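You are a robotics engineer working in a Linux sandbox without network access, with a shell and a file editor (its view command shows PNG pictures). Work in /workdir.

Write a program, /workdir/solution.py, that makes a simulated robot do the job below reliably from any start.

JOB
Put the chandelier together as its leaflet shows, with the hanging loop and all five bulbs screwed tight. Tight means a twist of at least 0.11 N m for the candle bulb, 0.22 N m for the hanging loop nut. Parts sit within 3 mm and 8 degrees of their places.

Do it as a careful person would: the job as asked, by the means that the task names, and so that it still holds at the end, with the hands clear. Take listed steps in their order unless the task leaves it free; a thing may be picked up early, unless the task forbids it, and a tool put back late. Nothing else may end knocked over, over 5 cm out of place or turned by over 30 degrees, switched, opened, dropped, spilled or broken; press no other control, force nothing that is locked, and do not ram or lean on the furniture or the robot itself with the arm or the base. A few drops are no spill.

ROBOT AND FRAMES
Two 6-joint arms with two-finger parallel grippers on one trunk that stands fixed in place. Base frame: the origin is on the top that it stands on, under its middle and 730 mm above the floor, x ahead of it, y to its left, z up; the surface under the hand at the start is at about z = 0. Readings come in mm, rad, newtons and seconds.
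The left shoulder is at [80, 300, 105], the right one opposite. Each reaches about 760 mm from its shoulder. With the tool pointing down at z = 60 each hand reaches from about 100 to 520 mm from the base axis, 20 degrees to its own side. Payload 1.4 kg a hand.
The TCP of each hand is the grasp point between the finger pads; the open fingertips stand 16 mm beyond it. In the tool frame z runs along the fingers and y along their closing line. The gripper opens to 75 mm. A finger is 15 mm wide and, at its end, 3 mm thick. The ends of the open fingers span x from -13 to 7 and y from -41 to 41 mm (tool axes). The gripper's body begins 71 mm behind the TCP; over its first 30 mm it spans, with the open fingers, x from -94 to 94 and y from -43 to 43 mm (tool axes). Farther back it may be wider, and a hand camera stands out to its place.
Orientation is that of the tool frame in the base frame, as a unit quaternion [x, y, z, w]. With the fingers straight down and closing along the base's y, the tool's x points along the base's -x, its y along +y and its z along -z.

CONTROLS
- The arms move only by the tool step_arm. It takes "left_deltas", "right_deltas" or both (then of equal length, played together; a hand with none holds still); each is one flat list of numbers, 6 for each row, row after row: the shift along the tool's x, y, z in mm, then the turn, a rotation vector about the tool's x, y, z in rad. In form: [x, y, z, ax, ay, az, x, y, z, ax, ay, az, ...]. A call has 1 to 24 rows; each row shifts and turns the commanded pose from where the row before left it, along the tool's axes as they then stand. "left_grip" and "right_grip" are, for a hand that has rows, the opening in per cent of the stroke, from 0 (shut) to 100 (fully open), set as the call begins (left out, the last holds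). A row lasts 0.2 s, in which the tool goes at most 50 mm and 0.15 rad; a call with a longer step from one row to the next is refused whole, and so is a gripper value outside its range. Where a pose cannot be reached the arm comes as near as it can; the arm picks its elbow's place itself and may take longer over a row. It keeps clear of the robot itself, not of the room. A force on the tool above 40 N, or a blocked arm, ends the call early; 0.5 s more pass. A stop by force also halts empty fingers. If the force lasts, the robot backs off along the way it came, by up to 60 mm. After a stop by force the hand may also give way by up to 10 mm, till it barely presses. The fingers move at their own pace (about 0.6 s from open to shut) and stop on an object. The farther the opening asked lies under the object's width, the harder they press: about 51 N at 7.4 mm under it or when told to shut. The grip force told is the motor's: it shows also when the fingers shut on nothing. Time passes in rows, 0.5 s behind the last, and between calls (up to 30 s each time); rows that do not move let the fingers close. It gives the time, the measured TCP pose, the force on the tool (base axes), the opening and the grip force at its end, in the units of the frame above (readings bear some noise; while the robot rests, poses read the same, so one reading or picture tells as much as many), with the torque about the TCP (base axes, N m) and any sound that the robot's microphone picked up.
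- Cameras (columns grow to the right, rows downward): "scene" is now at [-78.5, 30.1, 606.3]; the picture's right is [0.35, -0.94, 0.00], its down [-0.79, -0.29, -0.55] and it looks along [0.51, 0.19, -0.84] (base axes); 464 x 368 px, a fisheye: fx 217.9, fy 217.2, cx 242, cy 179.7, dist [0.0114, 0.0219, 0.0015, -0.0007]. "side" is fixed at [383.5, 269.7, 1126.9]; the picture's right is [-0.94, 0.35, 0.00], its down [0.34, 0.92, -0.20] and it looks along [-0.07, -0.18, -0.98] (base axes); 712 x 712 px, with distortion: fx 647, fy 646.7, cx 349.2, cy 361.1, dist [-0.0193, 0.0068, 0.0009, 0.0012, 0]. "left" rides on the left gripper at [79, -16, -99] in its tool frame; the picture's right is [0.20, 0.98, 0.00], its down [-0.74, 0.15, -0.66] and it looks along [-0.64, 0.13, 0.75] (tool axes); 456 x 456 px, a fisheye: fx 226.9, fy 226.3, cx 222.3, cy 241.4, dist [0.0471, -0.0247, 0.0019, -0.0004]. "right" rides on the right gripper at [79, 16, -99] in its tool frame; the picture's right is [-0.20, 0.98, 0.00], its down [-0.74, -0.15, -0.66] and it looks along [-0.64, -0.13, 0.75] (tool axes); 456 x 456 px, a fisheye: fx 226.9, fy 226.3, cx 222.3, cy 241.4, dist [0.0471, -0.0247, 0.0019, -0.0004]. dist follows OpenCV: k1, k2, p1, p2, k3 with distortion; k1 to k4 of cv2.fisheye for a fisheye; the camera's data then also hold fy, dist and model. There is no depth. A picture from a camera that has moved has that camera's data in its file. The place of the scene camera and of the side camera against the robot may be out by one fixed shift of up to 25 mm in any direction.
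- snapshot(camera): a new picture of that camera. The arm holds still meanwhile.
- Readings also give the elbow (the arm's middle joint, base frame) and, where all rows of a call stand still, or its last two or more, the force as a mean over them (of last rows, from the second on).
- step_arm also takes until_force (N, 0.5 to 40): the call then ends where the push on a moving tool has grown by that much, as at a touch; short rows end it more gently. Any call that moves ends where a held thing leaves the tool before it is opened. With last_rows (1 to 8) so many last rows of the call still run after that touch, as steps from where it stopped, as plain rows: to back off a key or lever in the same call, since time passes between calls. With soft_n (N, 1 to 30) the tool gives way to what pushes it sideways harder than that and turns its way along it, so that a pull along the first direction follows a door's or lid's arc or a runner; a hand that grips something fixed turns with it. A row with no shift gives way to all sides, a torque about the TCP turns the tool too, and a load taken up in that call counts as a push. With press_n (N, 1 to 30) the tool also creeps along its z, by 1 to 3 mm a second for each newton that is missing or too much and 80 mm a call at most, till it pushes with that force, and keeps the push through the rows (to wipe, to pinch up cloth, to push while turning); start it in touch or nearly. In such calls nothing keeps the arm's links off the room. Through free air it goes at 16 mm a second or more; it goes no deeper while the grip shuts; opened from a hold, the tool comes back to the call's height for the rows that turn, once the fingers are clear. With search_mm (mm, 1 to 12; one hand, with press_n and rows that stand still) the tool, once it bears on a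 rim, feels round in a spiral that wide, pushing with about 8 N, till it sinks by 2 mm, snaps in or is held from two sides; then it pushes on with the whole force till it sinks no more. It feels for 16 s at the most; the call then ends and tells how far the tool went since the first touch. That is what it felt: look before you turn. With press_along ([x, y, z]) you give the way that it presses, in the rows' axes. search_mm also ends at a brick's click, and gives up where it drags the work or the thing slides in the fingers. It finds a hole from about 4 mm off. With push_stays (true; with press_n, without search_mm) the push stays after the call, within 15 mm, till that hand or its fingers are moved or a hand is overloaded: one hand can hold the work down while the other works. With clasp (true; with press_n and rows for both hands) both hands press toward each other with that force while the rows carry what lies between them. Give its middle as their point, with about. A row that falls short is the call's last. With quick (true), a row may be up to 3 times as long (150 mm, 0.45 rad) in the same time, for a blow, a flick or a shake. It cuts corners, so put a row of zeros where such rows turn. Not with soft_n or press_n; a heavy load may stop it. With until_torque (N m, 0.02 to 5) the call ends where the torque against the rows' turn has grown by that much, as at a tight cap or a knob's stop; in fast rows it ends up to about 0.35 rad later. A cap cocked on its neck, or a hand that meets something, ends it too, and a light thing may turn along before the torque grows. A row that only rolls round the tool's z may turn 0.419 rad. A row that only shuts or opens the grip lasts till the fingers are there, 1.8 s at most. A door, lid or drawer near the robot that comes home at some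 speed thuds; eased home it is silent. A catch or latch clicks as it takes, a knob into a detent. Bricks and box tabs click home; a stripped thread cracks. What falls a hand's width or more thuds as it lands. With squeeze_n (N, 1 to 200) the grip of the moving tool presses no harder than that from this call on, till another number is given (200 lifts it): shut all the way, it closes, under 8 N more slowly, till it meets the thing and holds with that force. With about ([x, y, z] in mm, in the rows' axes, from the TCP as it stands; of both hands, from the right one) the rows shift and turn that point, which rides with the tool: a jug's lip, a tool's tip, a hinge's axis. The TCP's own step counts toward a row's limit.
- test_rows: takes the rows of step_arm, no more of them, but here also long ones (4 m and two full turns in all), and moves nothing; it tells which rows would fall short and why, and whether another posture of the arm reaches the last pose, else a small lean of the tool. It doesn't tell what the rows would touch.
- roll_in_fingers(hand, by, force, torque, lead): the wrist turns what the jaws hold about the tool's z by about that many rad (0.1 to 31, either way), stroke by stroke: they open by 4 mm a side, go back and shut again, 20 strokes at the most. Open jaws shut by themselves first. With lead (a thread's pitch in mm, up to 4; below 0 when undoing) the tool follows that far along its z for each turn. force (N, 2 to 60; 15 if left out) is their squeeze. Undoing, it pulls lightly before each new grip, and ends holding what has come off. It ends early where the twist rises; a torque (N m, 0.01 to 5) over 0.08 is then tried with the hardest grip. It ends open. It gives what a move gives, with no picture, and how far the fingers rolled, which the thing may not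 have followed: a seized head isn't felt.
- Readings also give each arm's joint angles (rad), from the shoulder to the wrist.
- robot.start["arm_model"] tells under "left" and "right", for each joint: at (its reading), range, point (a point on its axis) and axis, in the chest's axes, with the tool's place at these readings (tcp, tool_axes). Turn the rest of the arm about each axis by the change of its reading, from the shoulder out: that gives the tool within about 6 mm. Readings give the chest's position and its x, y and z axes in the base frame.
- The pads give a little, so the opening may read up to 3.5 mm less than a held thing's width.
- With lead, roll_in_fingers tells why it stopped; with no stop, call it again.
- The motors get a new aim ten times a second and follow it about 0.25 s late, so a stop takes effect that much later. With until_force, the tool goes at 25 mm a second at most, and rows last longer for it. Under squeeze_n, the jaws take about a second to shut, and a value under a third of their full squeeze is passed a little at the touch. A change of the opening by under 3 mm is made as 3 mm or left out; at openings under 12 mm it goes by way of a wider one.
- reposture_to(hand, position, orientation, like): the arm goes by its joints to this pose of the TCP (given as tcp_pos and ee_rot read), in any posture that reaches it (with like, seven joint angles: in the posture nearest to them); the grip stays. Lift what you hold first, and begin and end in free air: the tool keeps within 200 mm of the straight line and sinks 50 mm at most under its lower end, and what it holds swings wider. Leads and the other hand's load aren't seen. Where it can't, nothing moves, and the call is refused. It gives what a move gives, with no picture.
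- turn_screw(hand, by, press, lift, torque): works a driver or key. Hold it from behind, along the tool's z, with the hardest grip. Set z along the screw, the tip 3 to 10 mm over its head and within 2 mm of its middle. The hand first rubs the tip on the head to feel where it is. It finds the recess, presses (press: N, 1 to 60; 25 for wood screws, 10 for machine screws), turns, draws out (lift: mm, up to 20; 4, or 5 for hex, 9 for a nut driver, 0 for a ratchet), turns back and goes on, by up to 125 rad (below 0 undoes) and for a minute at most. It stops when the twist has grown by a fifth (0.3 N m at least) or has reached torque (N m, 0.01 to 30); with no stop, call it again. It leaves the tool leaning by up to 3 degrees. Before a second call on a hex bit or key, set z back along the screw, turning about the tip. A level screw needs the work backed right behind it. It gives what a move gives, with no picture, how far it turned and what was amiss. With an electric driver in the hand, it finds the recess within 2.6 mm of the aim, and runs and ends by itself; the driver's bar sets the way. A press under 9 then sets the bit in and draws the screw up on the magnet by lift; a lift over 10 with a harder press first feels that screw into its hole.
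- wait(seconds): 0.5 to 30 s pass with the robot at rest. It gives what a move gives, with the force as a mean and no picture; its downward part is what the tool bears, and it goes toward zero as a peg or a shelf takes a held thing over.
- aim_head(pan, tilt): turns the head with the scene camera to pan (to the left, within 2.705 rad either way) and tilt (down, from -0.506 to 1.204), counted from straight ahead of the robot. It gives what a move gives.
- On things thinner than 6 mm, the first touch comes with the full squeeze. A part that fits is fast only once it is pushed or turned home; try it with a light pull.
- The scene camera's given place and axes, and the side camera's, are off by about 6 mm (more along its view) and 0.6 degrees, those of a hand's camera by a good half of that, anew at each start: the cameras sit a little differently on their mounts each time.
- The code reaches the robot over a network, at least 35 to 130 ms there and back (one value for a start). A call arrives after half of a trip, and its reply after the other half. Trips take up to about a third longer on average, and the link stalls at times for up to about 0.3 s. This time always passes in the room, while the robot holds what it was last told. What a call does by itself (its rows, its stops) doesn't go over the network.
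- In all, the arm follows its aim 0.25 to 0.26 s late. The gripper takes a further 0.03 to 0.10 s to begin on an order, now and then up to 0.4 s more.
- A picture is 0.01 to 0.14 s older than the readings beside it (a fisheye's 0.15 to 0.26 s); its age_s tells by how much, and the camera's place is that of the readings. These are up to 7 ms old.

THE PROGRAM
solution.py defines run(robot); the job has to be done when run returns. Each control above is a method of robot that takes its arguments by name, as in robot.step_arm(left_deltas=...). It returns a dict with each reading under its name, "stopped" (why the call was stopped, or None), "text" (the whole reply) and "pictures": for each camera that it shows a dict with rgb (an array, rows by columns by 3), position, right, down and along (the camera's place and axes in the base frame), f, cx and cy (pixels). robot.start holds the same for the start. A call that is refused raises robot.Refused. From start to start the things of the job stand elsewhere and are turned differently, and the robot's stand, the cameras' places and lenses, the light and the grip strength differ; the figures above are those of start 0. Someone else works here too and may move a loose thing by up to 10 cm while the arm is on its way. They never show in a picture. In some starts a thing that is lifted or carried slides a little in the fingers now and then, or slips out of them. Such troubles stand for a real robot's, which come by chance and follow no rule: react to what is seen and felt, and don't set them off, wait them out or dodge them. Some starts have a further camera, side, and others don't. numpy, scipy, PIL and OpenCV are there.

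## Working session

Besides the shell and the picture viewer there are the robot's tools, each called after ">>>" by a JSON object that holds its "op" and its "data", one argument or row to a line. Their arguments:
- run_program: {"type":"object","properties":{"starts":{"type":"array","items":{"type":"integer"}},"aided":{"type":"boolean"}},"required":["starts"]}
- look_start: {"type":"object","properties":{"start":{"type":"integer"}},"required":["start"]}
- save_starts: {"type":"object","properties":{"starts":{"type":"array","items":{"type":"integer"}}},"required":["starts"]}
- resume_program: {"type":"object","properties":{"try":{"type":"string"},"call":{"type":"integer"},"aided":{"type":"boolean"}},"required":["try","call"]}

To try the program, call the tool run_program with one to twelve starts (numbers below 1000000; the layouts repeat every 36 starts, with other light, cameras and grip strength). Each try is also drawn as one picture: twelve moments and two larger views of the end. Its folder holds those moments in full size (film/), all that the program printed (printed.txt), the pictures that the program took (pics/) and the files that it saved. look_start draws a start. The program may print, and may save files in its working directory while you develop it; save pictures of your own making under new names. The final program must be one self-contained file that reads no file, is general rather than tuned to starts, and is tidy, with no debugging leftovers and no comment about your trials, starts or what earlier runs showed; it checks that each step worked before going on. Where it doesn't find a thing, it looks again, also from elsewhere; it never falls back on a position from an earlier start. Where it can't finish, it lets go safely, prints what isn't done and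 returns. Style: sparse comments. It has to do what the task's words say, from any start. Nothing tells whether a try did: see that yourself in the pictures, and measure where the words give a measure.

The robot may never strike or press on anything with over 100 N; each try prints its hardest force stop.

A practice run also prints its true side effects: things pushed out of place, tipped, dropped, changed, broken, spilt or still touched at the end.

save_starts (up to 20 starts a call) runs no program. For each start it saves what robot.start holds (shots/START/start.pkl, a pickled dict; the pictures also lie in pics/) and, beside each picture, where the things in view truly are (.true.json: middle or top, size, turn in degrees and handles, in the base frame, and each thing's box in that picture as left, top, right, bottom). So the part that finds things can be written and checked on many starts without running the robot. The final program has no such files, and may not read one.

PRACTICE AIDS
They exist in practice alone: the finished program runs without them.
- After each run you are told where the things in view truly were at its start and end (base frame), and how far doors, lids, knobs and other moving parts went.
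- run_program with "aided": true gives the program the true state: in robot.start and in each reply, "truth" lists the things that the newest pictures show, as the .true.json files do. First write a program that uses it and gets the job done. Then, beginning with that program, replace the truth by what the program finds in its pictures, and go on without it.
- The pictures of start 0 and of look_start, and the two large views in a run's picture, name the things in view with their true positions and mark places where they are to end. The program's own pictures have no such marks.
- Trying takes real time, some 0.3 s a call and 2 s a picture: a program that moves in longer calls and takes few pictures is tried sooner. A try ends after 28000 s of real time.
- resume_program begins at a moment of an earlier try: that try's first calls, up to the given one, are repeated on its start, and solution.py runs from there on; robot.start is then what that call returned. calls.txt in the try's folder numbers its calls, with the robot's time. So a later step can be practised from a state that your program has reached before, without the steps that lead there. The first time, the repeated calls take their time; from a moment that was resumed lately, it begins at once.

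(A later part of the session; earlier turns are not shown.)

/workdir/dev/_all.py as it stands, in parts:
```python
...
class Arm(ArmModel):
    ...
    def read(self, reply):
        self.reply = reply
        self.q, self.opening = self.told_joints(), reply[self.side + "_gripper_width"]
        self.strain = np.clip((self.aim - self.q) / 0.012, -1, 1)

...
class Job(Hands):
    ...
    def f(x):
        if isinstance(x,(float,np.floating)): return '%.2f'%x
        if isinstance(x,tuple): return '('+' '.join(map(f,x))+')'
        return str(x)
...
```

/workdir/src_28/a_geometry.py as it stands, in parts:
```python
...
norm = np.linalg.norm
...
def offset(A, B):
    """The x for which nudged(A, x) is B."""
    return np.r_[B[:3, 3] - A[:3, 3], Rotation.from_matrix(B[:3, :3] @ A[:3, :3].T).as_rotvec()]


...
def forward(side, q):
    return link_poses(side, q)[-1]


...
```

```bash
cd /workdir && awk '$2=="r" && $1>=1560 && $1<=1705' runs/028_start55/moves.txt | cut -c1-240 | tail -12; cat src/e_model.py
```

```text
1601 r v12 c| q  0.92  0.73 -0.75 -0.85  0.60  0.38 | go    -9     0     0   -12    35    -5 | miss    -0    -2     6    -3     2     1 | lag    -7    29    14   -18    18   -14 | band  5  8 25 22 20 12 | mm [-0.2 -0.4 -0.7] [-1.5, -0.8, 1.
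1603 r v12 c| q  0.92  0.73 -0.74 -0.85  0.61  0.38 | go     0     0     0    -3     0     0 | miss     1    -2     3     3    -3     0 | lag    -7    29    14   -24    17   -12 | band  5  8 25 22 20 12 | mm [-0.7 -0.5 -0.4] [-1.7, -1.1, 0.
1606 r v13 c| q  0.99  0.59 -0.46 -1.09  0.31  0.11 | go    66  -147   268  -232  -309  -260 | miss    -5     1    -1    -0    11    12 | lag    11   -32    26   -21   -31   -24 | band  5  8 25 22 20 12 | mm [ 1.6 -0.7  0.6] [7.3, 8.3, 4.1]
1609 r v13 F| q  0.94  0.72 -0.76 -0.82  0.53  0.39 | go   -52   138  -298   276   220   277 | miss    -0    -1     5    -8     7    -4 | lag    -7    34   -27    26    17    14 | band  5  8 25 22 20 12 | mm [-0.6  0.8  0.2] [-9.2, -11.8, -
1612 r v13 c| q  1.18  0.78 -0.87 -0.73 -0.55 -0.48 | go   245    40   -85    79 -1086  -872 | miss     2    -2     4   -10     3    21 | lag     5    36   -29    33   -22   -33 | band  5  8 25 23 20 13 | mm [-0.5  1.2  1.1] [-2.2, -13.0, -
1616 r v20 F| q  1.23  0.67 -0.80 -0.67 -0.59 -0.51 | go    47  -115    92    43   -34   -38 | miss     1    -9    13     3    -3     1 | lag     6   -28    19    22   -18   -13 | band  5  8 25 23 20 13 | mm [-1.  -2.6 -0.2] [3.7, 6.6, 3.0]
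1617 r v40 F| q -0.28 -0.48  0.08 -0.31  0.02  0.01 | go -1516 -1143   872   351   606   525 | miss    -2    -5    20   -10    17    -2 | lag    -5    12    13    28    12   -12 | band  5  7 24 22 19 13 | mm [ 0.7  2.2 -4.4] [0.6, 1.9, 2.9]
1696 r v42 F| q  0.75  0.19  0.61 -0.11  0.06  0.87 | go  1037   671   508   218    25   852 | miss   -39     2    -1    -2   -35    -2 | lag    34    17    22    25    42    14 | band  5  8 21 24 17 13 | mm [ 6.6 -7.5  0.5] [1.2, -0.6, 2.6
1698 r v15 F| q  0.77  0.20  0.72 -0.21  0.05  0.84 | go    54     8   109  -102    30   -19 | miss   -40     0     0    -5   -27    11 | lag    38    17    21   -21    37   -19 | band  8  8 21 24 20 13 | mm [ 6.1 -6.  -0.4] [1.9, -1.3, 3.5
1700 r v15 c| q  0.77  0.20  0.77 -0.26  0.05  0.84 | go    49     3    54   -47    27   -19 | miss   -42    -4   -21    28   -27    10 | lag     0     0     0     0     0     0 | band 10  8 21 23 22 14 | mm [ 7.3 -4.4  6. ] [0.5, 0.7, 2.8]
1702 r v20 F| q  0.71  0.29  0.56 -0.11  0.03  0.88 | go   -34    95  -191    97   -23    26 | miss    -0     1    -4     1    -3     2 | lag   -10    20   -21    23   -20    12 | band 10  8 21 23 22 14 | mm [1.3 0.4 0.2] [-5.6, -2.1, -0.9]
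1703 r v40 F| q -0.28 -0.48  0.08 -0.31  0.02  0.01 | go  -988  -768  -473  -204    -6  -872 | miss    -7     1     0     1     0     1 | lag    -8   -11   -21   -23   -23   -14 | band 10  8 21 23 22 14 | mm [-0.5 -1.6 -0.4] [0.3, 0.9, -3.9
# ---------------------------------------------------------------- what the arms truly do

ZERO, SAG, PLAY, BASE, MOUNT, LOCAL = (slice(6 * i, 6 * i + 6) for i in range(6))
USUAL_ERRORS = np.r_[[0] * 6, 0, 1, 2, 6, 13, 20, -3.5, -1, -0.6, -1.6, -2, -2, 0, 0, 0, 0, -10, 0, [0] * 12] / 1000
ERROR_SPREAD = np.r_[0.018, 0.015, 0.022, 0.035, 0.04, 0.05, 1e-5, 0.001, 0.003, 0.005, 0.008, 0.02, [0.001] * 6,
                     2.5, 2.5, 2.5, [0.009] * 3, 3, 3, 8, [0.006] * 3, 0.001, 0.001, 0.0012, 0.002, 0.002, 0.002]
MASSES = [(1, 1.3, (0, 0, 132)), (2, 1.0, (122, 0, 30)), (3, 0.45, (0, 0, -44)), (4, 0.35, (0, 0, 0)),
          (5, 0.75, (-9, 0, -76))]


def load(side, q):
    """The torque of gravity on each joint, in N m."""
    poses = link_poses(side, q)
    torque = np.zeros(6)
    for link, mass, centre in MASSES:
        for j in range(link + 1):
            arm = apply(poses[link], centre) - poses[j][:3, 3]
            torque[j] += np.cross(arm, -0.00981 * mass * UP) @ poses[j][:3, AXES[j]]
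    return torque


def about(pivot, point):
    """Converts a shift of pivot and a turn about it into those of point."""
    out = np.eye(6)
    out[:3, 3:] = np.cross(point - pivot, np.eye(3))
    return out


class ArmModel:
    """Maps joint readings to true poses, given the arm's errors."""

    def __init__(self, side, mount):
        self.side, self.told_mount = side, mount
        self.errors = USUAL_ERRORS.copy()
        self.q, self.strain, self.opening = np.zeros(6), np.zeros(6), 75.0

    @property
    def base(self):
        pivot = shift(shoulder(self.side) * [1, 1, 0])
        return pivot @ twist(self.errors[BASE]) @ inverse(pivot)

    @property
    def mount(self):
        return self.told_mount @ twist(self.errors[MOUNT])

    @property
    def posture(self):
        """The true joint angles."""
        return self.q + self.deviation(self.q, self.strain)

    @property
    def tool(self):
        return self.base @ forward(self.side, self.posture)

    def deviation(self, q, strain):
        e = self.errors
        return e[ZERO] + e[SAG] * load(self.side, q) + e[PLAY] * strain + e[LOCAL]

    def joints(self, tool):
        return solve_joints(self.side, inverse(self.base) @ tool, self.errors[ZERO])

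    def rates(self, point):
        """How a point that rides on the tool shifts and turns with each error."""
        J = about(forward(self.side, self.q)[:3, 3], point) @ jacobian(self.side, self.q)
        return np.hstack([J, J * load(self.side, self.q), J * self.strain,
                          about(shoulder(self.side) * [1, 1, 0], point), np.zeros((6, 6)), J])

    def body(self, q=None, margin=0.0):
        """The arm as things."""
        poses = self.base @ np.array(link_poses(self.side, self.posture if q is None else q))
        placed = [(UPPER_ARM, poses[1]), (FOREARM, poses[2] @ turn(1, 1.331)), (WRIST, poses[3] @ shift(22, 0, 0)),
                  (CAMERA, poses[6] @ shift(camera_place(self.side) * [0, 1, 0]))]
        return [Thing(*p, margin=margin) for p in placed] + hand_things(poses[6], self.opening, margin)


class Estimate:
    """A Kalman filter over both arms' errors and the poses of the frame, the board and one part."""
    PLACES = {"left": slice(0, 36), "right": slice(36, 72), "frame": slice(72, 75), "board": slice(75, 78),
              "part": slice(78, 84)}
    SIZE = 84

    def __init__(self, models):
        self.models = models
        self.frame, self.board = Thing(FRAME, EYE, "frame", 1.5), Thing(BOARD, EYE, "board")
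        self.landmarks, self.last, self.mounted = [], {}, {}
        self.jig = {Thing(shape, T, *(("peg", 0.0) if k else ("slab", -1.5))): T for k, (shape, T, _) in enumerate(BOARD.members)}
        self.part, self.holder, self.anchor = None, None, EYE
        self.cov = np.diag(np.r_[ERROR_SPREAD, ERROR_SPREAD, [1, 1, 0.01] * 2, np.ones(6)] ** 2)
        self.set(np.r_[USUAL_ERRORS, USUAL_ERRORS, np.zeros(12)])

    def set(self, x=None):
        self.x = self.x if x is None else x
        for side, model in self.models.items():
            model.errors = self.x[self.PLACES[side]]
        for thing in (self.frame, self.board):
            u, v, yaw = self.x[self.PLACES[thing.kind]]
            thing.pose = shift(u, v, BOARD_TOP) @ turn(2, yaw)
        for base, riders in ((self.frame, self.mounted), (self.board, self.jig)):
            for thing, place in riders.items():
                thing.pose = base.pose @ place
        if self.part:
            self.part.pose = self.carrier() @ moved(self.part, self.anchor, self.x[self.PLACES["part"]])

    def carrier(self):
        if self.holder in self.models:
            return self.models[self.holder].tool
        return self.frame.pose if self.holder else EYE

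    def find_mount(self, side, view):
        """Finds from the fingers' silhouettes how a camera sits on its hand."""
        model, k = self.models[side], np.arange(self.SIZE)[self.PLACES[side]][MOUNT]
        hand = hand_things(EYE, model.opening)

        def terms_at(x, reach, spacing):
            view.pose, terms = model.told_mount @ twist(x), []
            for finger in hand[:2]:
                edges = Edges(view, finger, reach, hand, spacing)
                edges.crease |= finger.hides(view.eye + 2.5 * (edges.points + edges.normals - view.eye), view.eye, -0.2)
                edges.strength[edges.crease] = 0
                terms.append((edges, -edges.rates(view.eye) @ np.kron(np.eye(2), view.pose[:3, :3])))
            return terms

        fit = max((Fit(terms_at, self.cov[np.ix_(k, k)], 30, 0.15) for _ in range(3)), key=Fit.support)
        self.x[k], self.cov[np.ix_(k, k)] = fit.x, np.linalg.inv(fit.info)
        self.set()

    def doubt_arm(self, side, times):
        k = np.arange(self.SIZE)[self.PLACES[side]][LOCAL]
        self.cov[k, k] += (times * ERROR_SPREAD[LOCAL]) ** 2

    def put(self, thing, place, mm):
        self.x[self.PLACES[thing.kind]] = place
        self.set()
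        self.doubt(thing, mm)
        if thing not in self.landmarks:
            self.landmarks.append(thing)

    def doubt(self, thing, mm):
        """Allows for a landmark having moved by about so much."""
        k = self.PLACES[thing.kind]
        self.cov[k, k] += np.diag([mm, mm, mm / (150 if thing is self.frame else 400)]) ** 2

    def follow(self, part, holder=None, mm=2.0, rad=0.06):
        """Tracks this part from now on: at rest, in a hand or on the frame."""
        k = self.PLACES["part"]
        self.part, self.holder = part, holder
        self.x[k] = self.cov[k] = self.cov[:, k] = 0
        self.cov[k, k] = np.eye(6) * 1e-8
        if part:
            self.anchor = inverse(self.carrier()) @ part.pose
            self.doubt_part(mm, rad)

    def doubt_part(self, mm, rad):
        k = self.PLACES["part"]
        self.cov[k, k] += freedom(self.part.kind, inverse(self.carrier()) @ self.part.pose, mm, rad)

    def travel(self, side):
        """The part of an arm's error that depends on its posture fades as it moves."""
        q = self.models[side].q
        keep = np.exp(-norm(q - self.last.get(side, q)) / 0.6 - 0.03)
        self.last[side] = q
        k = np.arange(self.SIZE)[self.PLACES[side]][LOCAL]
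        self.x[k] *= keep
        self.cov[k] *= keep
        self.cov[:, k] *= keep
        self.cov[k, k] += (1 - keep ** 2) * ERROR_SPREAD[LOCAL] ** 2
        self.set()

    def pose_view(self, view):
        model = self.models[view.side]
        tool = model.tool
        view.pose = tool @ model.mount
        view.blockers = hand_things(tool, model.opening) + view.other_arm

    def part_rates(self):
        rates = np.zeros((6, self.SIZE))
        rates[:, self.PLACES["part"]] = np.kron(np.eye(2), self.carrier()[:3, :3])
        if self.holder in self.models:
            rates[:, self.PLACES[self.holder]] = self.models[self.holder].rates(self.part.centre)
        elif self.holder:
            rates[:, self.PLACES["frame"]] = about(self.frame.pose[:3, 3], self.part.centre)[:, [0, 1, 5]]
        return rates

    def terms(self, view, others, reach, spacing):
        self.pose_view(view)
        arm, tracked = self.PLACES[view.side], self.landmarks + [self.part] * bool(self.part)
        others = [t for t in (*tracked, *self.mounted, *others) if t is not self.board]
        camera = np.zeros((6, self.SIZE))
        camera[:, arm] = self.models[view.side].rates(view.eye)
        camera[:, arm][:, MOUNT] = np.kron(np.eye(2), view.pose[:3, :3])
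        terms = []
        for thing in tracked:
            edges = Edges(view, thing, reach, others + list(self.jig) * (thing is self.part), spacing)
            rates = -edges.rates(view.eye) @ camera
            if thing is self.part:
                rates += edges.rates(thing.centre) @ self.part_rates()
            else:
                rates[:, self.PLACES[thing.kind]] = edges.rates(thing.pose[:3, 3])[:, [0, 1, 5]]
            terms.append((edges, rates))
        return terms

    def trial(self, view, others=()):
        """Fits the landmarks and the part to a picture, without taking the result over."""
        start, cov = self.x.copy(), self.cov

        def terms_at(x, reach, spacing):
            self.set(start + x)
            return self.terms(view, others, reach, spacing)

        spreads = [np.percentile(((r @ cov) * r).sum(1), 80) for e, r in terms_at(0, 0.5, 12) if e.count]
        fit = Fit(terms_at, cov, np.clip(2.5 * np.sqrt(max(spreads, default=0)) + 1.5, 2.5, 24), 0.5)
        self.set(start)
        self.pose_view(view)
        return fit

    def accept(self, view, fit):
        self.set(self.x + fit.x)
        cov = np.linalg.inv(fit.info)
        self.cov = (cov + cov.T) / 2
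        self.pose_view(view)
```

```bash
cd /workdir && cat > dev/t72.py <<'EOF'
import re,glob,sys,numpy as np
tot=0
for d in sorted(glob.glob('runs/%03d_*'%int(sys.argv[1]))):
    stops=[int(l[1:].split()[0]) for l in open(d+'/log.txt') if 'STOPPED' in l]
    for l in open(d+'/moves.txt'):
        p=l.split('|'); 
        if 'F' not in p[0]: continue
        n=int(p[0].split()[0]); f=lambda s:np.array([float(x) for x in re.findall(r'-?[\d.]+',s)])
        q,go,miss=f(p[1]),f(p[2]),f(p[3]); mm=f(p[6].split(']')[0]); tot+=1
        if (abs(miss)*(abs(go)>10)).max()>float(sys.argv[2]):
            last=max([s for s in stops if s<=n],default=-999)
            print(d[-2:],p[0],q,miss.astype(int),mm,n-last if last>0 else '')
print(tot)
EOF
python3 dev/t72.py 28 45 | cut -c1-150 | head -70;  python3 dev/t72.py 28 25 | wc -l
```

```text
48  178 r v20 F [ 0.85  0.3  -0.25 -0.83  0.04  0.03] [  7  24 -97  81  -6  -9] [-2.2  2.1 14.4] 
48  412 r v40 F [ 0.27  0.39 -0.26 -0.93  0.33  0.3 ] [ 15  22 -65  34  -1  27] [ 3.7  7.6 10. ] 111
48  451 r v40 F [ 0.16  0.33 -0.15 -0.83  0.58  0.6 ] [  7  12 -48  18  -8  11] [5.6 2.6 9.4] 150
48  487 r v40 F [-0.28 -0.51  0.12 -0.34  0.01  0.01] [ 26  61 -64  59 -23 -13] [2.4 2.1 1.1] 4
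48  513 r v42 F [ 0.95 -0.25  0.29 -0.27  0.    0.05] [-16  23 -37  49  36  17] [-3.6 -1.7  4.5] 30
49  350 r v13 F [ 0.23  0.26 -0.23 -0.24  1.04  1.31] [  2  30 -40  70  -2  66] [-1.8 -0.2 -1.4] 7
49  488 r v30 F [ 0.24 -0.14  0.3  -0.93 -0.02 -0.05] [ 614  592 -836 -110   16   88] [ 15.1 343.4  94.7] 0
49  868 l v30 F [-0.71  0.7  -0.78 -0.82  0.01  0.03] [ -2  28 -51  28   2  -1] [ 1.7 -2.4 -0.3] 215
49 1450 l v42 F [-0.35  0.68 -0.33 -0.1  -0.29  0.85] [  18   56 -121   62   26   -9] [16.3  5.6  4.8] 79
49 1452 l v15 F [-0.34  0.7  -0.24 -0.21 -0.29  0.85] [  1  27 -75  32   5   5] [10.8 -3.   6. ] 81
49 1464 l v15 F [-0.34  0.68 -0.39 -0.1  -0.3   0.85] [ 16  19 -94  37   5  -7] [14.5  2.4 13.2] 93
49 1466 l v30 F [-0.89 -0.1   0.52 -1.66  0.68  0.14] [  4   4  -6 -51   5 -45] [ 5.4 -1.1 10.8] 95
50 1267 l v13 F [-0.46  0.2  -0.07 -0.46  0.82  1.12] [  1  27 -20  43  26  52] [-0.5  4.1 -3.4] 15
50 1300 r v42 F [ 0.03  0.88 -0.72 -0.33 -0.11 -1.46] [  30   45 -122   50   -1    6] [ 9.5 16.1 11.5] 48
50 1302 r v15 F [ 0.05  0.84 -0.55 -0.46 -0.2  -1.85] [ 11  28 -89  31   6   3] [11.6  7.8 12. ] 50
50 1315 r v20 F [ 0.04  0.85 -0.73 -0.39 -0.26 -1.83] [  13   35 -120   57   -5   -3] [ 8.3  6.7 16.2] 63
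51  301 r v20 F [ 1.28  0.44 -0.18 -1.48 -1.5  -0.86] [  12   60 -103  243  -37 -181] [-3.4  3.7 -8.7] 
51  302 r v40 F [-0.25 -0.5   0.1  -0.32 -0.01 -0.  ] [ 58 -32   0  27 -57 -42] [-9.7  7.2  2.9] 
51  486 l v20 F [-0.38  0.54 -0.46 -0.63 -0.07 -0.1 ] [ 17  28 -90  70  -7  -7] [ 4.1  6.4 10.8] 96
51 1303 l v42 F [-0.91  0.84 -0.59 -0.77  0.01 -1.47] [-11  -5  47  -9   0   3] [ -9.8   2.2 -13.5] 913
52  420 l v42 F [-0.86  0.57 -0.75 -0.07  1.1   1.28] [ 11  39 -52  39 -13   6] [ 3.5  0.7 -5.3] 76
52 1280 r v13 F [ 0.45  0.37 -0.32 -0.18  0.79  1.34] [  0  25 -32  47  18  47] [-2.2  1.6 -0. ] 17
52 1335 l v42 F [-0.94  0.84 -0.74 -0.73  0.02  0.08] [  37   66 -111   48   13  -31] [25.4  8.3 -1.8] 72
52 1337 l v15 F [-0.94  0.79 -0.51 -0.94  0.03  0.07] [ 19  31 -77  28 -16 -12] [12.8 -2.3  7.8] 74
52 1348 l v15 F [-0.94  0.81 -0.67 -0.79  0.03  0.08] [ 12  17 -53  15  -1 -15] [ 9.7 -0.8  8. ] 85
53  987 l v13 F [-0.44  0.25 -0.06 -1.04  0.04  0.05] [-13 -23  76 -44  -2   3] [ -9.2  -3.  -13.8] 
53 1000 l v13 F [-0.44  0.19  0.08 -1.2   0.04  0.05] [   7  -42  152 -107   -8   -6] [-10.6   8.1 -26.4] 
53 1013 l v13 F [-0.44  0.41 -0.36 -0.72  0.03  0.06] [  7  70  -2  70 -15 -21] [ -8.4   6.4 -38.9] 
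53 1028 l v13 F [-0.44  0.33 -0.21 -0.88  0.03  0.05] [ -2 -21  84 -63  -2  -1] [ -3.6   0.5 -14.1] 
53 1041 l v13 F [-0.44  0.32 -0.19 -0.88  0.04  0.06] [   8  -36  163 -109   -8   -8] [ -8.    7.5 -31.8] 
53 1054 l v13 F [-0.44  0.51 -0.55 -0.55  0.03  0.06] [  5 -21 132 -96  -3  -9] [ -0.1   3.  -26.2] 
53 1581 r v42 F [-0.06  0.85 -0.67 -0.15 -0.06  1.14] [ -18   81 -181   93   -3   -7] [10.5 -9.2  8.8] 52
53 1609 l v42 F [-0.68  0.23 -0.54 -0.62 -0.04  0.14] [-11  11 -52   8   4   3] [-0.9 -5.5 13.3] 80
53 1732 r v13 F [ 0.7   0.29 -0.21 -0.26  0.87  1.33] [ -6  24 -26  50  15  57] [-0.7 -1.1 -1.1] 15
53 1878 l v13 F [-0.74 -0.12  0.14 -0.16  0.48  1.24] [-3 13 -7 36 14 67] [-2.1  3.  -1.4] 13
54  134 r v20 F [ 0.79  0.44 -0.39 -0.79  0.29  0.21] [  0  18 -76  59  -1   3] [ 0.7  0.5 11.8] 
54  408 r v42 F [ 0.6   0.64 -0.8  -0.49  1.13  0.86] [ -5  39 -64  72   3  12] [ 0.5 -2.3 -3.8] 256
54  465 r v40 F [-0.26 -0.49  0.1  -0.33 -0.01 -0.  ] [-13  40  -6 -51  37  32] [17.8 -3.   0.2] 11
54  522 r v40 F [ 0.28  0.43 -0.34 -0.89  0.32  0.28] [ -4  47 -41   3  19   2] [ 8.9  3.2 -7.5] 68
54 1388 l v42 F [-0.86  1.05 -0.97 -0.97 -0.01  0.02] [ -1  23 -60  21   6  -4] [ 3.1 -3.   6.6] 190
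54 1479 l v13 F [-0.52  0.23 -0.11 -0.32  0.84  1.29] [  2  34 -34  64  21  70] [-0.4  3.9 -2. ] 15
54 1514 r v42 F [-0.2   0.66 -0.35 -0.18  0.16  0.13] [-12  37 -95  43  -2   1] [10.5 -7.1  7.6] 50
54 1516 r v15 F [-0.2   0.67 -0.26 -0.28  0.16  0.12] [  2  21 -85  26  -1  -7] [14.9 -2.2 10.1] 52
54 1529 r v20 F [-0.21  0.66 -0.42 -0.17  0.18  0.15] [ -1  10 -65  13   0  -3] [11.3 -2.5 10.1] 65
54 1531 r v40 F [-0.26 -0.49  0.1  -0.33 -0.01 -0.  ] [  9 -40  31 -48 -12  -9] [ 1.2 -0.   4. ] 67
54 1676 r v13 F [ 0.61  0.29 -0.11 -0.36  1.05  1.35] [  3  27 -24  59  15  62] [-3.9  0.3 -2.4] 17
54 1713 l v42 F [ 0.39 -0.11  0.77 -0.43 -0.48  1.13] [  9 -24  49  -1   8  18] [-11.9  -2.8  -6.1] 54
55  180 l v42 F [-0.36  0.19 -0.27 -0.49 -0.66 -0.73] [-11  26 -62  23   6 -37] [ 5.5 -5.   8. ] 4
55  182 l v42 F [-0.61  0.4  -0.59 -0.33  0.    0.02] [-10  16 -65  21  15 -20] [ 3.2 -3.3 12. ] 6
55  943 l v30 F [-0.16 -0.23  0.49 -0.36 -0.9   1.72] [ 873  345 -448 -218  829 -761] [114.3 402.2 -53.2] 0
55 1680 l v13 F [-0.56 -0.04  0.16 -0.3   0.76  1.29] [  3  22 -13  35   4  47] [-1.1  2.  -2.8] 17
3037
166
```

```bash
cd /workdir && awk '$1>=975 && $1<=1060' runs/028_start53/moves.txt | sed -E 's/\| band[^|]*//' | cut -c1-230 | head -42; dev/lf 28 53 980 1016
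```

```text
 977 l v12 F| q -0.43  0.23 -0.02 -1.08 -0.02 -0.03 | go    -2     5     0     0     0     0 | miss     5    -2     2    -6    -3     5 | lag    -9    30    16   -26    19     7 | mm [1.  1.3 0.8] [-0.8, 1.8, 3.3]
 980 l v 8 c| q -0.43  0.22  0.03 -1.13 -0.02 -0.03 | go    -6    -8    51   -50     7    -0 | miss    -4    -7     4   -10     2     2 | lag    -6   -21    14   -18    15   -16 | mm [-0.2 -1.6  3. ] [8.6, -2.3, 4.2]
 983 r v40 F| q -0.26 -0.49  0.09 -0.32  0.00 -0.01 | go  -679 -1040   554   578  -215  -195 | miss    -5    13   -20    19    -4     4 | lag    -6   -17    -6   -28    19   -18 | mm [-1.  -1.7  1.6] [0.2, 2.2, -3.8]
 984 l v13 c| q -0.22  0.72 -0.79 -0.19 -0.89 -1.23 | go   219   505  -823   942  -886 -1205 | miss     5   -20    33   -67    -4    32 | lag     4    53   -48    96   -14   -45 | mm [7.3 0.1 3.3] [-11.6, -0.3, -5.8]
 987 l v13 F| q -0.44  0.25 -0.06 -1.04  0.04  0.05 | go  -229  -443   696  -781   938  1260 | miss   -13   -23    76   -44    -2     3 | lag    -6    40   -82    62    18    14 | mm [ -9.2  -3.  -13.8] [-5.3, 3.3, -2.6]
 989 l v12 c| q -0.44  0.23 -0.02 -1.09  0.04  0.06 | go     8     0   -28     0     0     0 | miss    -1    -0    29     4     1     6 | lag     8    40   -55    57    11     9 | mm [ -5.5   2.3 -12.6] [-1.6, 0.4, 2.2]
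 991 l v12 c| q -0.45  0.23 -0.02 -1.08  0.05  0.05 | go     0     0   -31     0     5    -8 | miss     2    -0    32    -1     9     4 | lag     8    40   -58    55     9   -18 | mm [ -4.    4.5 -12.8] [-0.8, 0.5, 2.5]
 993 l v12 c| q -0.45  0.23 -0.02 -1.08  0.06  0.05 | go     0     0   -31     0   -10    -5 | miss     2    -0    32     2     6     4 | lag     8    40   -58    52   -24   -20 | mm [ -4.6   4.6 -13.2] [-2.6, 0.5, -0.5]
 995 l v12 c| q -0.44  0.23 -0.02 -1.08  0.03  0.05 | go     7     0   -33     0   -33     0 | miss     5    -0    36    -4     5     1 | lag     8    40   -62    54   -31   -18 | mm [ -3.8   5.4 -14.1] [-3.3, 0.1, -0.3]
 997 l v13 c| q -0.22  0.70 -0.74 -0.24 -0.83 -1.15 | go   221   467  -758   844  -851 -1200 | miss    10   -58   120  -122   -32    31 | lag     0     0     0     0     0     0 | mm [ 3.1 -0.9  0.4] [-9.4, -1.6, 0.2]
1000 l v13 F| q -0.44  0.19  0.08 -1.20  0.04  0.05 | go  -234  -455   709  -843   903  1177 | miss     7   -42   152  -107    -8    -6 | lag    -6     9  -133    75    18    14 | mm [-10.6   8.1 -26.4] [7.4, -2.6, 1.8]
1002 l v12 c| q -0.44  0.15  0.15 -1.28  0.04  0.05 | go    -3     0   -80    23     0     9 | miss     2    -5   110   -34    -3     3 | lag    -9    12  -136    73    14    13 | mm [-14.    7.4 -38.8] [5.7, -2.0, 0.5]
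1004 l v12 c| q -0.44  0.14  0.16 -1.28  0.04  0.05 | go    -3     0  -108    36     0     0 | miss    -1    -1   108   -36    -3     3 | lag    -8    12  -134    75    14    11 | mm [-13.6   5.6 -39.3] [8.0, -2.4, 1.9]
1006 l v12 c| q -0.45  0.14  0.16 -1.28  0.05  0.05 | go     0     0  -108    35     7     0 | miss    -0    -1   108   -37    -4     6 | lag    -6    12  -134    75    22     8 | mm [-13.5   5.8 -39.3] [4.2, -1.2, 1.1]
1008 l v12 c| q -0.45  0.14  0.15 -1.27  0.06  0.06 | go     0     0  -109    39     5     0 | miss     1    -2   110   -40    -6     1 | lag    -6    12  -136    78    24     8 | mm [-13.3   6.2 -39.2] [4.6, -1.6, 0.6]
1010 l v 3 c| q -0.36  0.15  0.25 -1.30 -0.21 -0.14 | go    88    12   -15    15  -269  -205 | miss   -32   -49   127  -165    91    84 | lag     0     0     0     0     0     0 | mm [-2.3 -2.6 -4.9] [-7.5, 1.6, 0.9]
1013 l v13 F| q -0.44  0.41 -0.36 -0.72  0.03  0.06 | go   -55   270  -734   683   154   123 | miss     7    70    -2    70   -15   -21 | lag    -9    32   -18    30    25    25 | mm [ -8.4   6.4 -38.9] [-8.1, 5.2, -6.0]
1015 l v12 c| q -0.43  0.40 -0.37 -0.70  0.02  0.06 | go     0   -73     0   -51     0    27 | miss    -2     8   -28     0     4     3 | lag    -8   -40    10   -29    17    21 | mm [ 4.2 -2.8  6.3] [6.2, -2.7, 0.9]
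1017 l v12 c| q -0.44  0.41 -0.38 -0.70  0.03  0.06 | go     0     0    14    -9     6     0 | miss     2    -6    -6    -7    -3     1 | lag    -8   -34    24   -22    23    21 | mm [ 1.8 -0.5  5.8] [7.3, -2.0, 3.1]
1019 l v12 c| q -0.44  0.41 -0.37 -0.71  0.03  0.06 | go     0     0    16     0     0    -5 | miss    -1    -3    -9    -3    -1   -10 | lag    -6   -34    35   -22    20    -7 | mm [ 1.5 -0.8  5. ] [6.5, -2.7, 2.1]
1021 l v12 c| q -0.44  0.41 -0.37 -0.71  0.03  0.06 | go     0     0    12     0     0    15 | miss     1    -3    -5    -2    -4    -5 | lag    -6   -34    31   -22    20    21 | mm [ 0.8 -0.3  3.2] [7.3, -1.8, 1.6]
1023 l v 3 c| q -0.38  0.43 -0.41 -0.67 -0.22 -0.24 | go    60    22   -34    36  -249  -302 | miss     2    10   -14    12    -8    -8 | lag     7    22    -4    18   -12    -9 | mm [ 0.6  0.  -0.9] [-10.8, 2.1, -0.4]
1025 l v13 c| q -0.30  0.66 -0.80 -0.27 -0.57 -0.84 | go    76   225  -382   384  -344  -586 | miss    13     8   -21    -8   -11     7 | lag    -0    27     3    39    -9   -22 | mm [6.3 2.6 3.9] [-10.7, 1.8, 0.4]
1028 l v13 F| q -0.44  0.33 -0.21 -0.88  0.03  0.05 | go  -142  -346   617  -606   614   884 | miss    -2   -21    84   -63    -2    -1 | lag    -7   -10   -66    31    19    16 | mm [ -3.6   0.5 -14.1] [8.8, -3.4, 3.6]
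1030 l v12 c| q -0.44  0.30 -0.17 -0.92  0.04  0.07 | go     0     0   -40    28     0    13 | miss     2    -3    43   -30    -1     4 | lag    -7    -8   -69    61    17    13 | mm [ -1.1   1.5 -11. ] [6.7, -2.1, 1.1]
1032 l v12 c| q -0.44  0.30 -0.16 -0.92  0.04  0.05 | go    -2     0   -37    26     0   -14 | miss    -8     1    40   -29     1     3 | lag    -3   -10   -66    67    12   -19 | mm [ -2.5  -2.7 -12. ] [5.1, -1.1, -0.2]
1034 l v12 c| q -0.45  0.30 -0.16 -0.92  0.06  0.06 | go     0     0   -37    27    20     0 | miss     4     1    40   -28    -5    -3 | lag    -5   -10   -66    67    24   -14 | mm [ -0.4   2.  -11.9] [5.7, -1.9, 0.0]
1036 l v12 c| q -0.45  0.30 -0.16 -0.92  0.06  0.07 | go     0     0   -38    30     0    15 | miss     0    -2    43   -30     4    -3 | lag    -3    -8   -69    69    15    19 | mm [ -1.    1.5 -11.5] [7.8, -3.3, 1.9]
1038 l v13 c| q -0.28  0.50 -0.43 -0.58 -0.63 -0.78 | go   176   197  -312   366  -696  -851 | miss     6   -38    86   -98   -22     3 | lag     4    72  -104   129     0   -19 | mm [ 2.7 -1.3 -1.2] [-8.4, 0.3, 0.0]
1041 l v13 F| q -0.44  0.32 -0.19 -0.88  0.04  0.06 | go  -168  -139   158  -205   687   838 | miss     8   -36   163  -109    -8    -8 | lag     0     0     0     0     0     0 | mm [ -8.    7.5 -31.8] [-6.9, 5.0, -3.9]
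1043 l v12 c| q -0.44  0.28 -0.14 -0.93  0.03  0.06 | go    -3     0  -105    56     0     9 | miss   -10    13   -39    40     4    23 | lag    -1   -10    20    -7    -4    -4 | mm [-2.5 -4.6  3.3] [-5.7, 4.0, -3.5]
1045 l v12 c| q -0.45  0.30 -0.15 -0.93  0.06  0.06 | go     0     0    23   -33    20   -19 | miss    -0    -2   -21    25    21    19 | lag     1   -10    43   -55     1   -36 | mm [-0.5  2.9  5.8] [-0.1, 0.3, 4.2]
1047 l v12 c| q -0.44  0.30 -0.16 -0.92  0.04  0.06 | go     7     0    22   -27   -42   -19 | miss    -5    -3   -14    14    24     6 | lag    12   -10    40   -51   -44   -30 | mm [-0.1  1.7  4.8] [0.0, -0.7, 3.6]
1049 l v12 c| q -0.45  0.30 -0.15 -0.93  0.06  0.06 | go     0     0    20   -20   -11    -5 | miss     4    -1   -17    14     5     5 | lag    10   -10    43   -51   -33   -29 | mm [1.1 2.4 5.6] [0.2, -1.4, 3.0]
1051 l v13 c| q -0.29  0.43 -0.37 -0.68 -0.55 -0.60 | go   152   132  -204   236  -603  -663 | miss    -3    14   -31    14    16    35 | lag    10    19    12    16   -36   -51 | mm [ 2.2 -0.6  2. ] [-7.2, 2.0, 0.3]
1054 l v13 F| q -0.44  0.51 -0.55 -0.55  0.03  0.06 | go  -137    66  -138   114   557   625 | miss     5   -21   132   -96    -3    -9 | lag   -12    34   -18    30    19    16 | mm [ -0.1   3.  -26.2] [-10.2, 5.8, -6.3]
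1056 l v12 c| q -0.44  0.49 -0.52 -0.56  0.03  0.06 | go     0     0  -102    78     0    10 | miss    -2     4    -0    -2    -1     7 | lag    -9    27   -18    33    15    10 | mm [ 0.2 -1.8 -1.5] [-9.3, 6.0, -5.9]
1058 l v12 c| q -0.44  0.50 -0.53 -0.56  0.04  0.07 | go     0     0    -7     0     6     0 | miss     3     1   -15     8     1     5 | lag   -11    25    -3    23    19     7 | mm [1.1 1.1 3.9] [-6.7, 4.6, -4.8]
1060 l v12 c| q -0.44  0.51 -0.54 -0.55  0.04  0.07 | go    -2     7     0     3     0    -7 | miss    -0     7     3     2    -1     2 | lag    -9    26    -5    29    15   -18 | mm [-0.3 -0.  -4.4] [-8.7, 4.6, -5.5]
[982 1698s] enter [-0.29 0.27 2.71] [1.06 6.07] [379.74 87.91 0.07]
[985 1707s] stroke True 63/64 height 7.77 dragged 0.14 True [-0.1 0.06] [381.99 88.38 0.06] 0.10 33.10
[985 1707s] regrip left [ 65. 50. 335.]
[986 1709s] TEXT left hand out of reach, approached as far as the arm can: row 1 (row 1: the arm can't take that pose from this posture
[988 1714s] retry part (0.28 99) (0.29 102)
[988 1714s] grasp error [ 6.81 1.08 11.1 -0. -0. 0. ]
[990 1715s] grasp error [ 6.45 -1.71 12.08 -0. -0.01 -0.01]
[992 1717s] retry part (0.29 100) (0.30 100)
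[992 1717s] grasp error [ 5.14 -4.1 12.33 -0.02 -0. -0.02]
[994 1718s] grasp error [ 5.48 -5.05 12.99 -0.02 -0. -0.02]
[996 1722s] width 32.80
[998 1725s] stroke False 63/64 height 7.20 dragged -0.18 True [0.01 0.02] [380.93 89.23 0.06] 0.16 32.80
[998 1725s] regrip left [ 60. 55. 335.]
[999 1727s] TEXT left hand out of reach, approached as far as the arm can: row 1 (row 1: the arm can't take that pose from this posture
[1001 1731s] grasp error [11.14 -7.25 29.25 -0.01 -0.01 0.01]
[1003 1733s] grasp error [15.57 -8.69 38.55 -0.01 -0.03 0. ]
[1005 1734s] grasp error [16.55 -6.58 38.51 -0.01 -0.03 0.01]
[1007 1735s] grasp error [16.2 -6.82 38.67 -0.01 -0.03 0. ]
[1009 1740s] width 21.10
[1011 1746s] stroke False 9/14 height 7.39 dragged 0.24 True [0.04 0. ] [379.98 88.31 0.06] 0.14 20.70
[1011 1746s] regrip left [ 50. 40. 335.]
[1014 1750s] grasp error [ 7.46 -4.85 37.77 -0.06 -0.12 0.02]
[1016 1753s] retry 0 (0.38 101) (0.68 104) (0.04 118) (0.45 119)
[1016 1753s] grasp error [ 0.1 0.97 -4.06 0.01 -0.01 -0. ]
```

```bash
cd /workdir && for n in 984 986 987 997 999 1000 1010 1012 1013; do grep -A22 "^$n " runs/028_start53/texts.txt | grep -E "^$n |left_(ft|mom|joint|tcp|gripper)|reach" | head -6| tr '\n' ' ' | sed 's/left_//g' | cut -c1-330; echo; done
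```

```text
984 step_arm {'until_torque': 0.45} clock: 1707.2 tcp_pos: [520.6, 90.8, 196.3] ft_force: [-11.6, -0.3, -5.8] moment: [0.07, 0.19, 0.1] gripper_width: 33.1 joint angles: [0.22, 0.674, 0.0, 0.803, 1.237, 0.677, -1.19] 

986 step_arm {'squeeze_n': 200, 'grip': 72.0} clock: 1709.4 tcp_pos: [520.9, 90.5, 197.2] ft_force: [2.5, 0.3, 1.9] moment: [-0.02, 0.05, 0.01] gripper_width: 54.2 joint angles: [0.22, 0.672, 0.0, 0.803, 1.236, 0.677, -1.196] 

987 step_arm {} clock: 1713.5 tcp_pos: [507.3, 83.3, 195.6] ft_force: [-5.3, 3.3, -2.6] moment: [-0.03, -0.12, -0.14] gripper_width: 54.2 joint angles: [0.463, 0.208, 0.0, 1.574, 0.407, 1.623, 0.072] 

997 step_arm {'until_torque': 0.45} clock: 1725.2 tcp_pos: [517.1, 96.6, 182.6] ft_force: [-9.4, -1.6, 0.2] moment: [-0.01, 0.34, 0.16] gripper_width: 32.8 joint angles: [0.22, 0.616, 0.0, 0.941, 1.141, 0.721, -1.11] 

999 step_arm {'squeeze_n': 200, 'grip': 72.0} clock: 1727.4 tcp_pos: [517.9, 95.9, 184.4] ft_force: [-0.1, -0.2, 0.2] moment: [-0.02, -0.04, 0.02] gripper_width: 53.8 joint angles: [0.22, 0.616, 0.0, 0.935, 1.141, 0.719, -1.115] 

1000 step_arm {} clock: 1731.2 tcp_pos: [500.9, 92.6, 180.0] ft_force: [7.4, -2.6, 1.8] moment: [0.1, 0.16, -0.14] gripper_width: 53.8 joint angles: [0.452, 0.122, 0.0, 1.794, 0.188, 1.621, 0.058] 

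1010 step_arm {} clock: 1745.7 tcp_pos: [495.9, 96.2, 165.9] ft_force: [-7.5, 1.6, 0.9] moment: [-0.12, -0.12, 0.14] gripper_width: 20.7 joint angles: [0.403, 0.084, 0.0, 1.937, 0.03, 1.457, -0.047] 

1012 step_arm {'squeeze_n': 200, 'grip': 72.0} clock: 1747.1 tcp_pos: [488.7, 101.2, 142.1] ft_force: [-4.0, 1.2, -1.9] moment: [-0.07, -0.11, 0.14] gripper_width: 53.8 joint angles: [0.398, 0.112, 0.0, 1.937, 0.093, 1.456, -0.052] 

1013 step_arm {} clock: 1750.3 tcp_pos: [505.1, 88.7, 164.1] ft_force: [-8.1, 5.2, -6.0] moment: [-0.12, -0.14, -0.1] gripper_width: 53.8 joint angles: [0.449, 0.45, 0.0, 1.201, 0.848, 1.599, 0.051] 
```

```bash
cd /workdir && cat > dev/t73.py <<'EOF'
import re,glob,sys,numpy as np
exec(open('src/a_geometry.py').read())
np.set_printoptions(precision=1,suppress=True,linewidth=170)
f=lambda s:np.array([float(x) for x in re.findall(r'-?[\d.]+',s)])
def tq(b,side):
    q=np.array(eval(re.search(side+r'_joint angles: (\[.*?\])',b).group(1)))[[0,1,3,4,5,6]]-np.r_[0,0,1,1,1,0]*np.pi/2
    return q*([-1,1,1,1,1,1] if side=='left' else [1,1,1,1,-1,-1])
rows=[]
for d in sorted(glob.glob('runs/028_*')):
    blocks={int(b.split()[0]):b for b in re.split(r'\n(?=\d+ step_arm)',open(d+'/texts.txt').read())}
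    moves=[l.split('|') for l in open(d+'/moves.txt')]
    ns=sorted(blocks)
    for n0,n in zip(ns,ns[1:]):
        b=blocks[n]; m=re.search(r"'(left|right)_grip': (?:np.float64\()?([\d.]+)",b.split('\n')[0])
        if not m or 'squeeze_n' not in b.split('\n')[0]: continue
        side=m.group(1)
        mine=[p for p in moves if p[0].split()[1]==side[0]]
        prev=[p for p in mine if int(p[0].split()[0])<n]; nxt=[p for p in mine if int(p[0].split()[0])>n]
        if not prev or not nxt: continue
        q=tq(blocks[n0],side); lag=f(prev[-1][4])/1000; q1=tq(b,side)
        o=offset(forward(side,q),forward(side,q+lag)); mv=offset(forward(side,q),forward(side,q1))
        F=lambda b:norm(eval(re.search(side+r'_ft_force: (\[.*?\])',b).group(1)))
        rows.append((norm(o[3:]),d[-2:],n,float(m.group(2)),'REACH' if 'out of reach' in b else '',o[:3],norm(o[3:])*1000,'moved',mv[:3],'F %.0f>%.0f'%(F(blocks[n0]),F(b)),'next',f(nxt[0][6].split(']')[0])))
rows.sort(key=lambda r:-r[0])
print(len(rows))
for r in rows[:28]+[r for r in rows[28:] if r[4]]: print(*[('%.0f'%x if isinstance(x,float) else x) for x in r[1:]])
EOF
python3 dev/t73.py
```

```text
1340
50 336 0  [ -2.4  -2.8 -19.8] 93 moved [0.6 0.6 0.1] F 3>5 next [ 2.   0.3 -0.2]
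53 1913 72  [-3.8  2.8 -1.4] 90 moved [-0.3  2.7 -0.6] F 5>6 next [ 1.   3.6 -0.8]
54 462 72  [ -1.8   1.4 -17.3] 89 moved [-4.5  0.8 -9.3] F 6>7 next [-2.4 -3.7 -4.1]
49 1226 72  [ 5.1  3.2 28.8] 89 moved [2.  1.9 4.8] F 5>4 next [ 3.  -0.7  1. ]
54 463 72  [ -2.1   0.9 -17. ] 89 moved [0. 0. 0.] F 7>6 next [-2.4 -3.7 -4.1]
53 1040 72 REACH [ -2.2   3.2 -11. ] 86 moved [-0.5 -0.9  1.8] F 8>1 next [ -8.    7.5 -31.8]
55 431 72  [-3.7 -1.4 -8.7] 83 moved [-3.5 -3.6 -0.1] F 16>14 next [ 0.2 -2.8  2.5]
53 113 0  [-6.6  5.6 -3.5] 77 moved [-0.3  0.4  0.4] F 2>3 next [ 0.9 -3.9 -1. ]
55 1204 72  [  1.9   1.1 -11.7] 76 moved [ 1.2 -1.2  0.3] F 7>10 next [ 0.2 -1.2 -0. ]
54 546 84  [ -9.7   3.5 -22.7] 75 moved [-0.1 -0.3  0. ] F 4>2 next [3.2 2.8 2.4]
48 155 0  [-14.3  -2.1 -20.4] 73 moved [-0.8  0.3 -0.1] F 3>4 next [-0.4 -1.3 -2. ]
52 449 0  [-12.7  -1.2 -19. ] 72 moved [-2.3 -1.2 -3.2] F 2>3 next [-1.3 -0.  -1.4]
55 590 0  [-15.5   0.1 -17.5] 72 moved [ 0.  -0.2  0. ] F 2>2 next [ 0.2 -0.2  0.9]
50 459 0  [-13.9  -1.2 -18.1] 72 moved [-1.5 -0.3 -0.8] F 2>3 next [-1.3 -0.4 -2.1]
53 986 72 REACH [ -7.1   2.1 -15. ] 71 moved [0.3 0.  1.1] F 13>3 next [ -9.2  -3.  -13.8]
51 457 0  [-10.1  -4.  -15.8] 69 moved [-0.5 -0.  -0.2] F 2>3 next [-2.4 -3.1 -2. ]
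53 1877 72  [-1.8 -0.9  0.8] 69 moved [-2.9  0.8 -0.9] F 6>6 next [-2.1  3.  -1.4]
52 298 0  [  0.2  -2.  -13.4] 69 moved [ 0.5  0.2 -3.9] F 4>11 next [-0.9  0.3 -0.2]
55 475 0  [ 2.8  2.2 24.6] 68 moved [ 2.2 -0.8  0.8] F 3>1 next [ 1.8  2.1 -0.5]
52 1188 72  [-1.1  0.1  1. ] 67 moved [-0.1  0.6  0.3] F 9>6 next [-0.   2.4 -0.8]
55 1131 0  [ -1.5   2.  -23. ] 66 moved [ 0.8 -0.4 -4.5] F 5>8 next [-1.9  0.6  0. ]
53 1579 72  [-1.3  1.1 -6.1] 65 moved [-0.4  2.6 -0.6] F 7>7 next [1.2 2.3 0.7]
54 996 0  [  2.2   8.5 -37. ] 65 moved [ 0.   1.1 -1. ] F 11>9 next [ 5.9  5.9 -4.5]
54 1478 72  [ 2.1 -0.1 -0.5] 65 moved [-0.7  0.9 -1.4] F 7>9 next [-0.4  3.9 -2. ]
53 1142 72  [ -5.4   1.4 -16. ] 64 moved [-0.9 -0.9  0.3] F 13>1 next [2.6 0.6 1.6]
52 1347 0  [-11.5  -9.7  18.5] 64 moved [0.4 0.3 0. ] F 3>2 next [ 9.7 -0.8  8. ]
53 1119 72  [ -4.8   2.5 -15.2] 64 moved [-0.7 -0.8  0.6] F 11>5 next [0.6 1.4 1.9]
53 1066 72  [ -4.2   1.7 -14.5] 63 moved [-0.6 -0.8  1. ] F 11>1 next [ 0.6  1.9 -0.9]
50 1588 72 REACH [0.5 1.  1.6] 62 moved [-0.2 -0.3  0. ] F 7>1 next [1.4 2.9 2.5]
53 1027 72 REACH [ -5.8   0.9 -16.7] 61 moved [-0.7 -1.2  0.6] F 11>5 next [ -3.6   0.5 -14.1]
50 1168 72 REACH [-1.4 -0.   6.2] 56 moved [-0.7  0.5 -0.9] F 9>1 next [-0.8 -1.7  8. ]
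53 1053 72 REACH [ -2.    1.7 -13.5] 51 moved [-0.4 -1.   1.5] F 7>1 next [ -0.1   3.  -26.2]
54 133 69 REACH [-0.3  1.7  8.6] 41 moved [ 0.   0.3 -2.3] F 10>2 next [ 0.7  0.5 11.8]
51 485 80 REACH [1.7 2.4 9.4] 41 moved [-0.2 -0.6  0. ] F 10>1 next [ 4.1  6.4 10.8]
48 177 65 REACH [-1.9  0.9  8.9] 37 moved [ 0.5 -0.4 -1.5] F 10>1 next [-2.2  2.1 14.4]
53 999 72 REACH [0. 0. 0.] 0 moved [ 0.9 -0.4  2.1] F 10>0 next [-10.6   8.1 -26.4]
```

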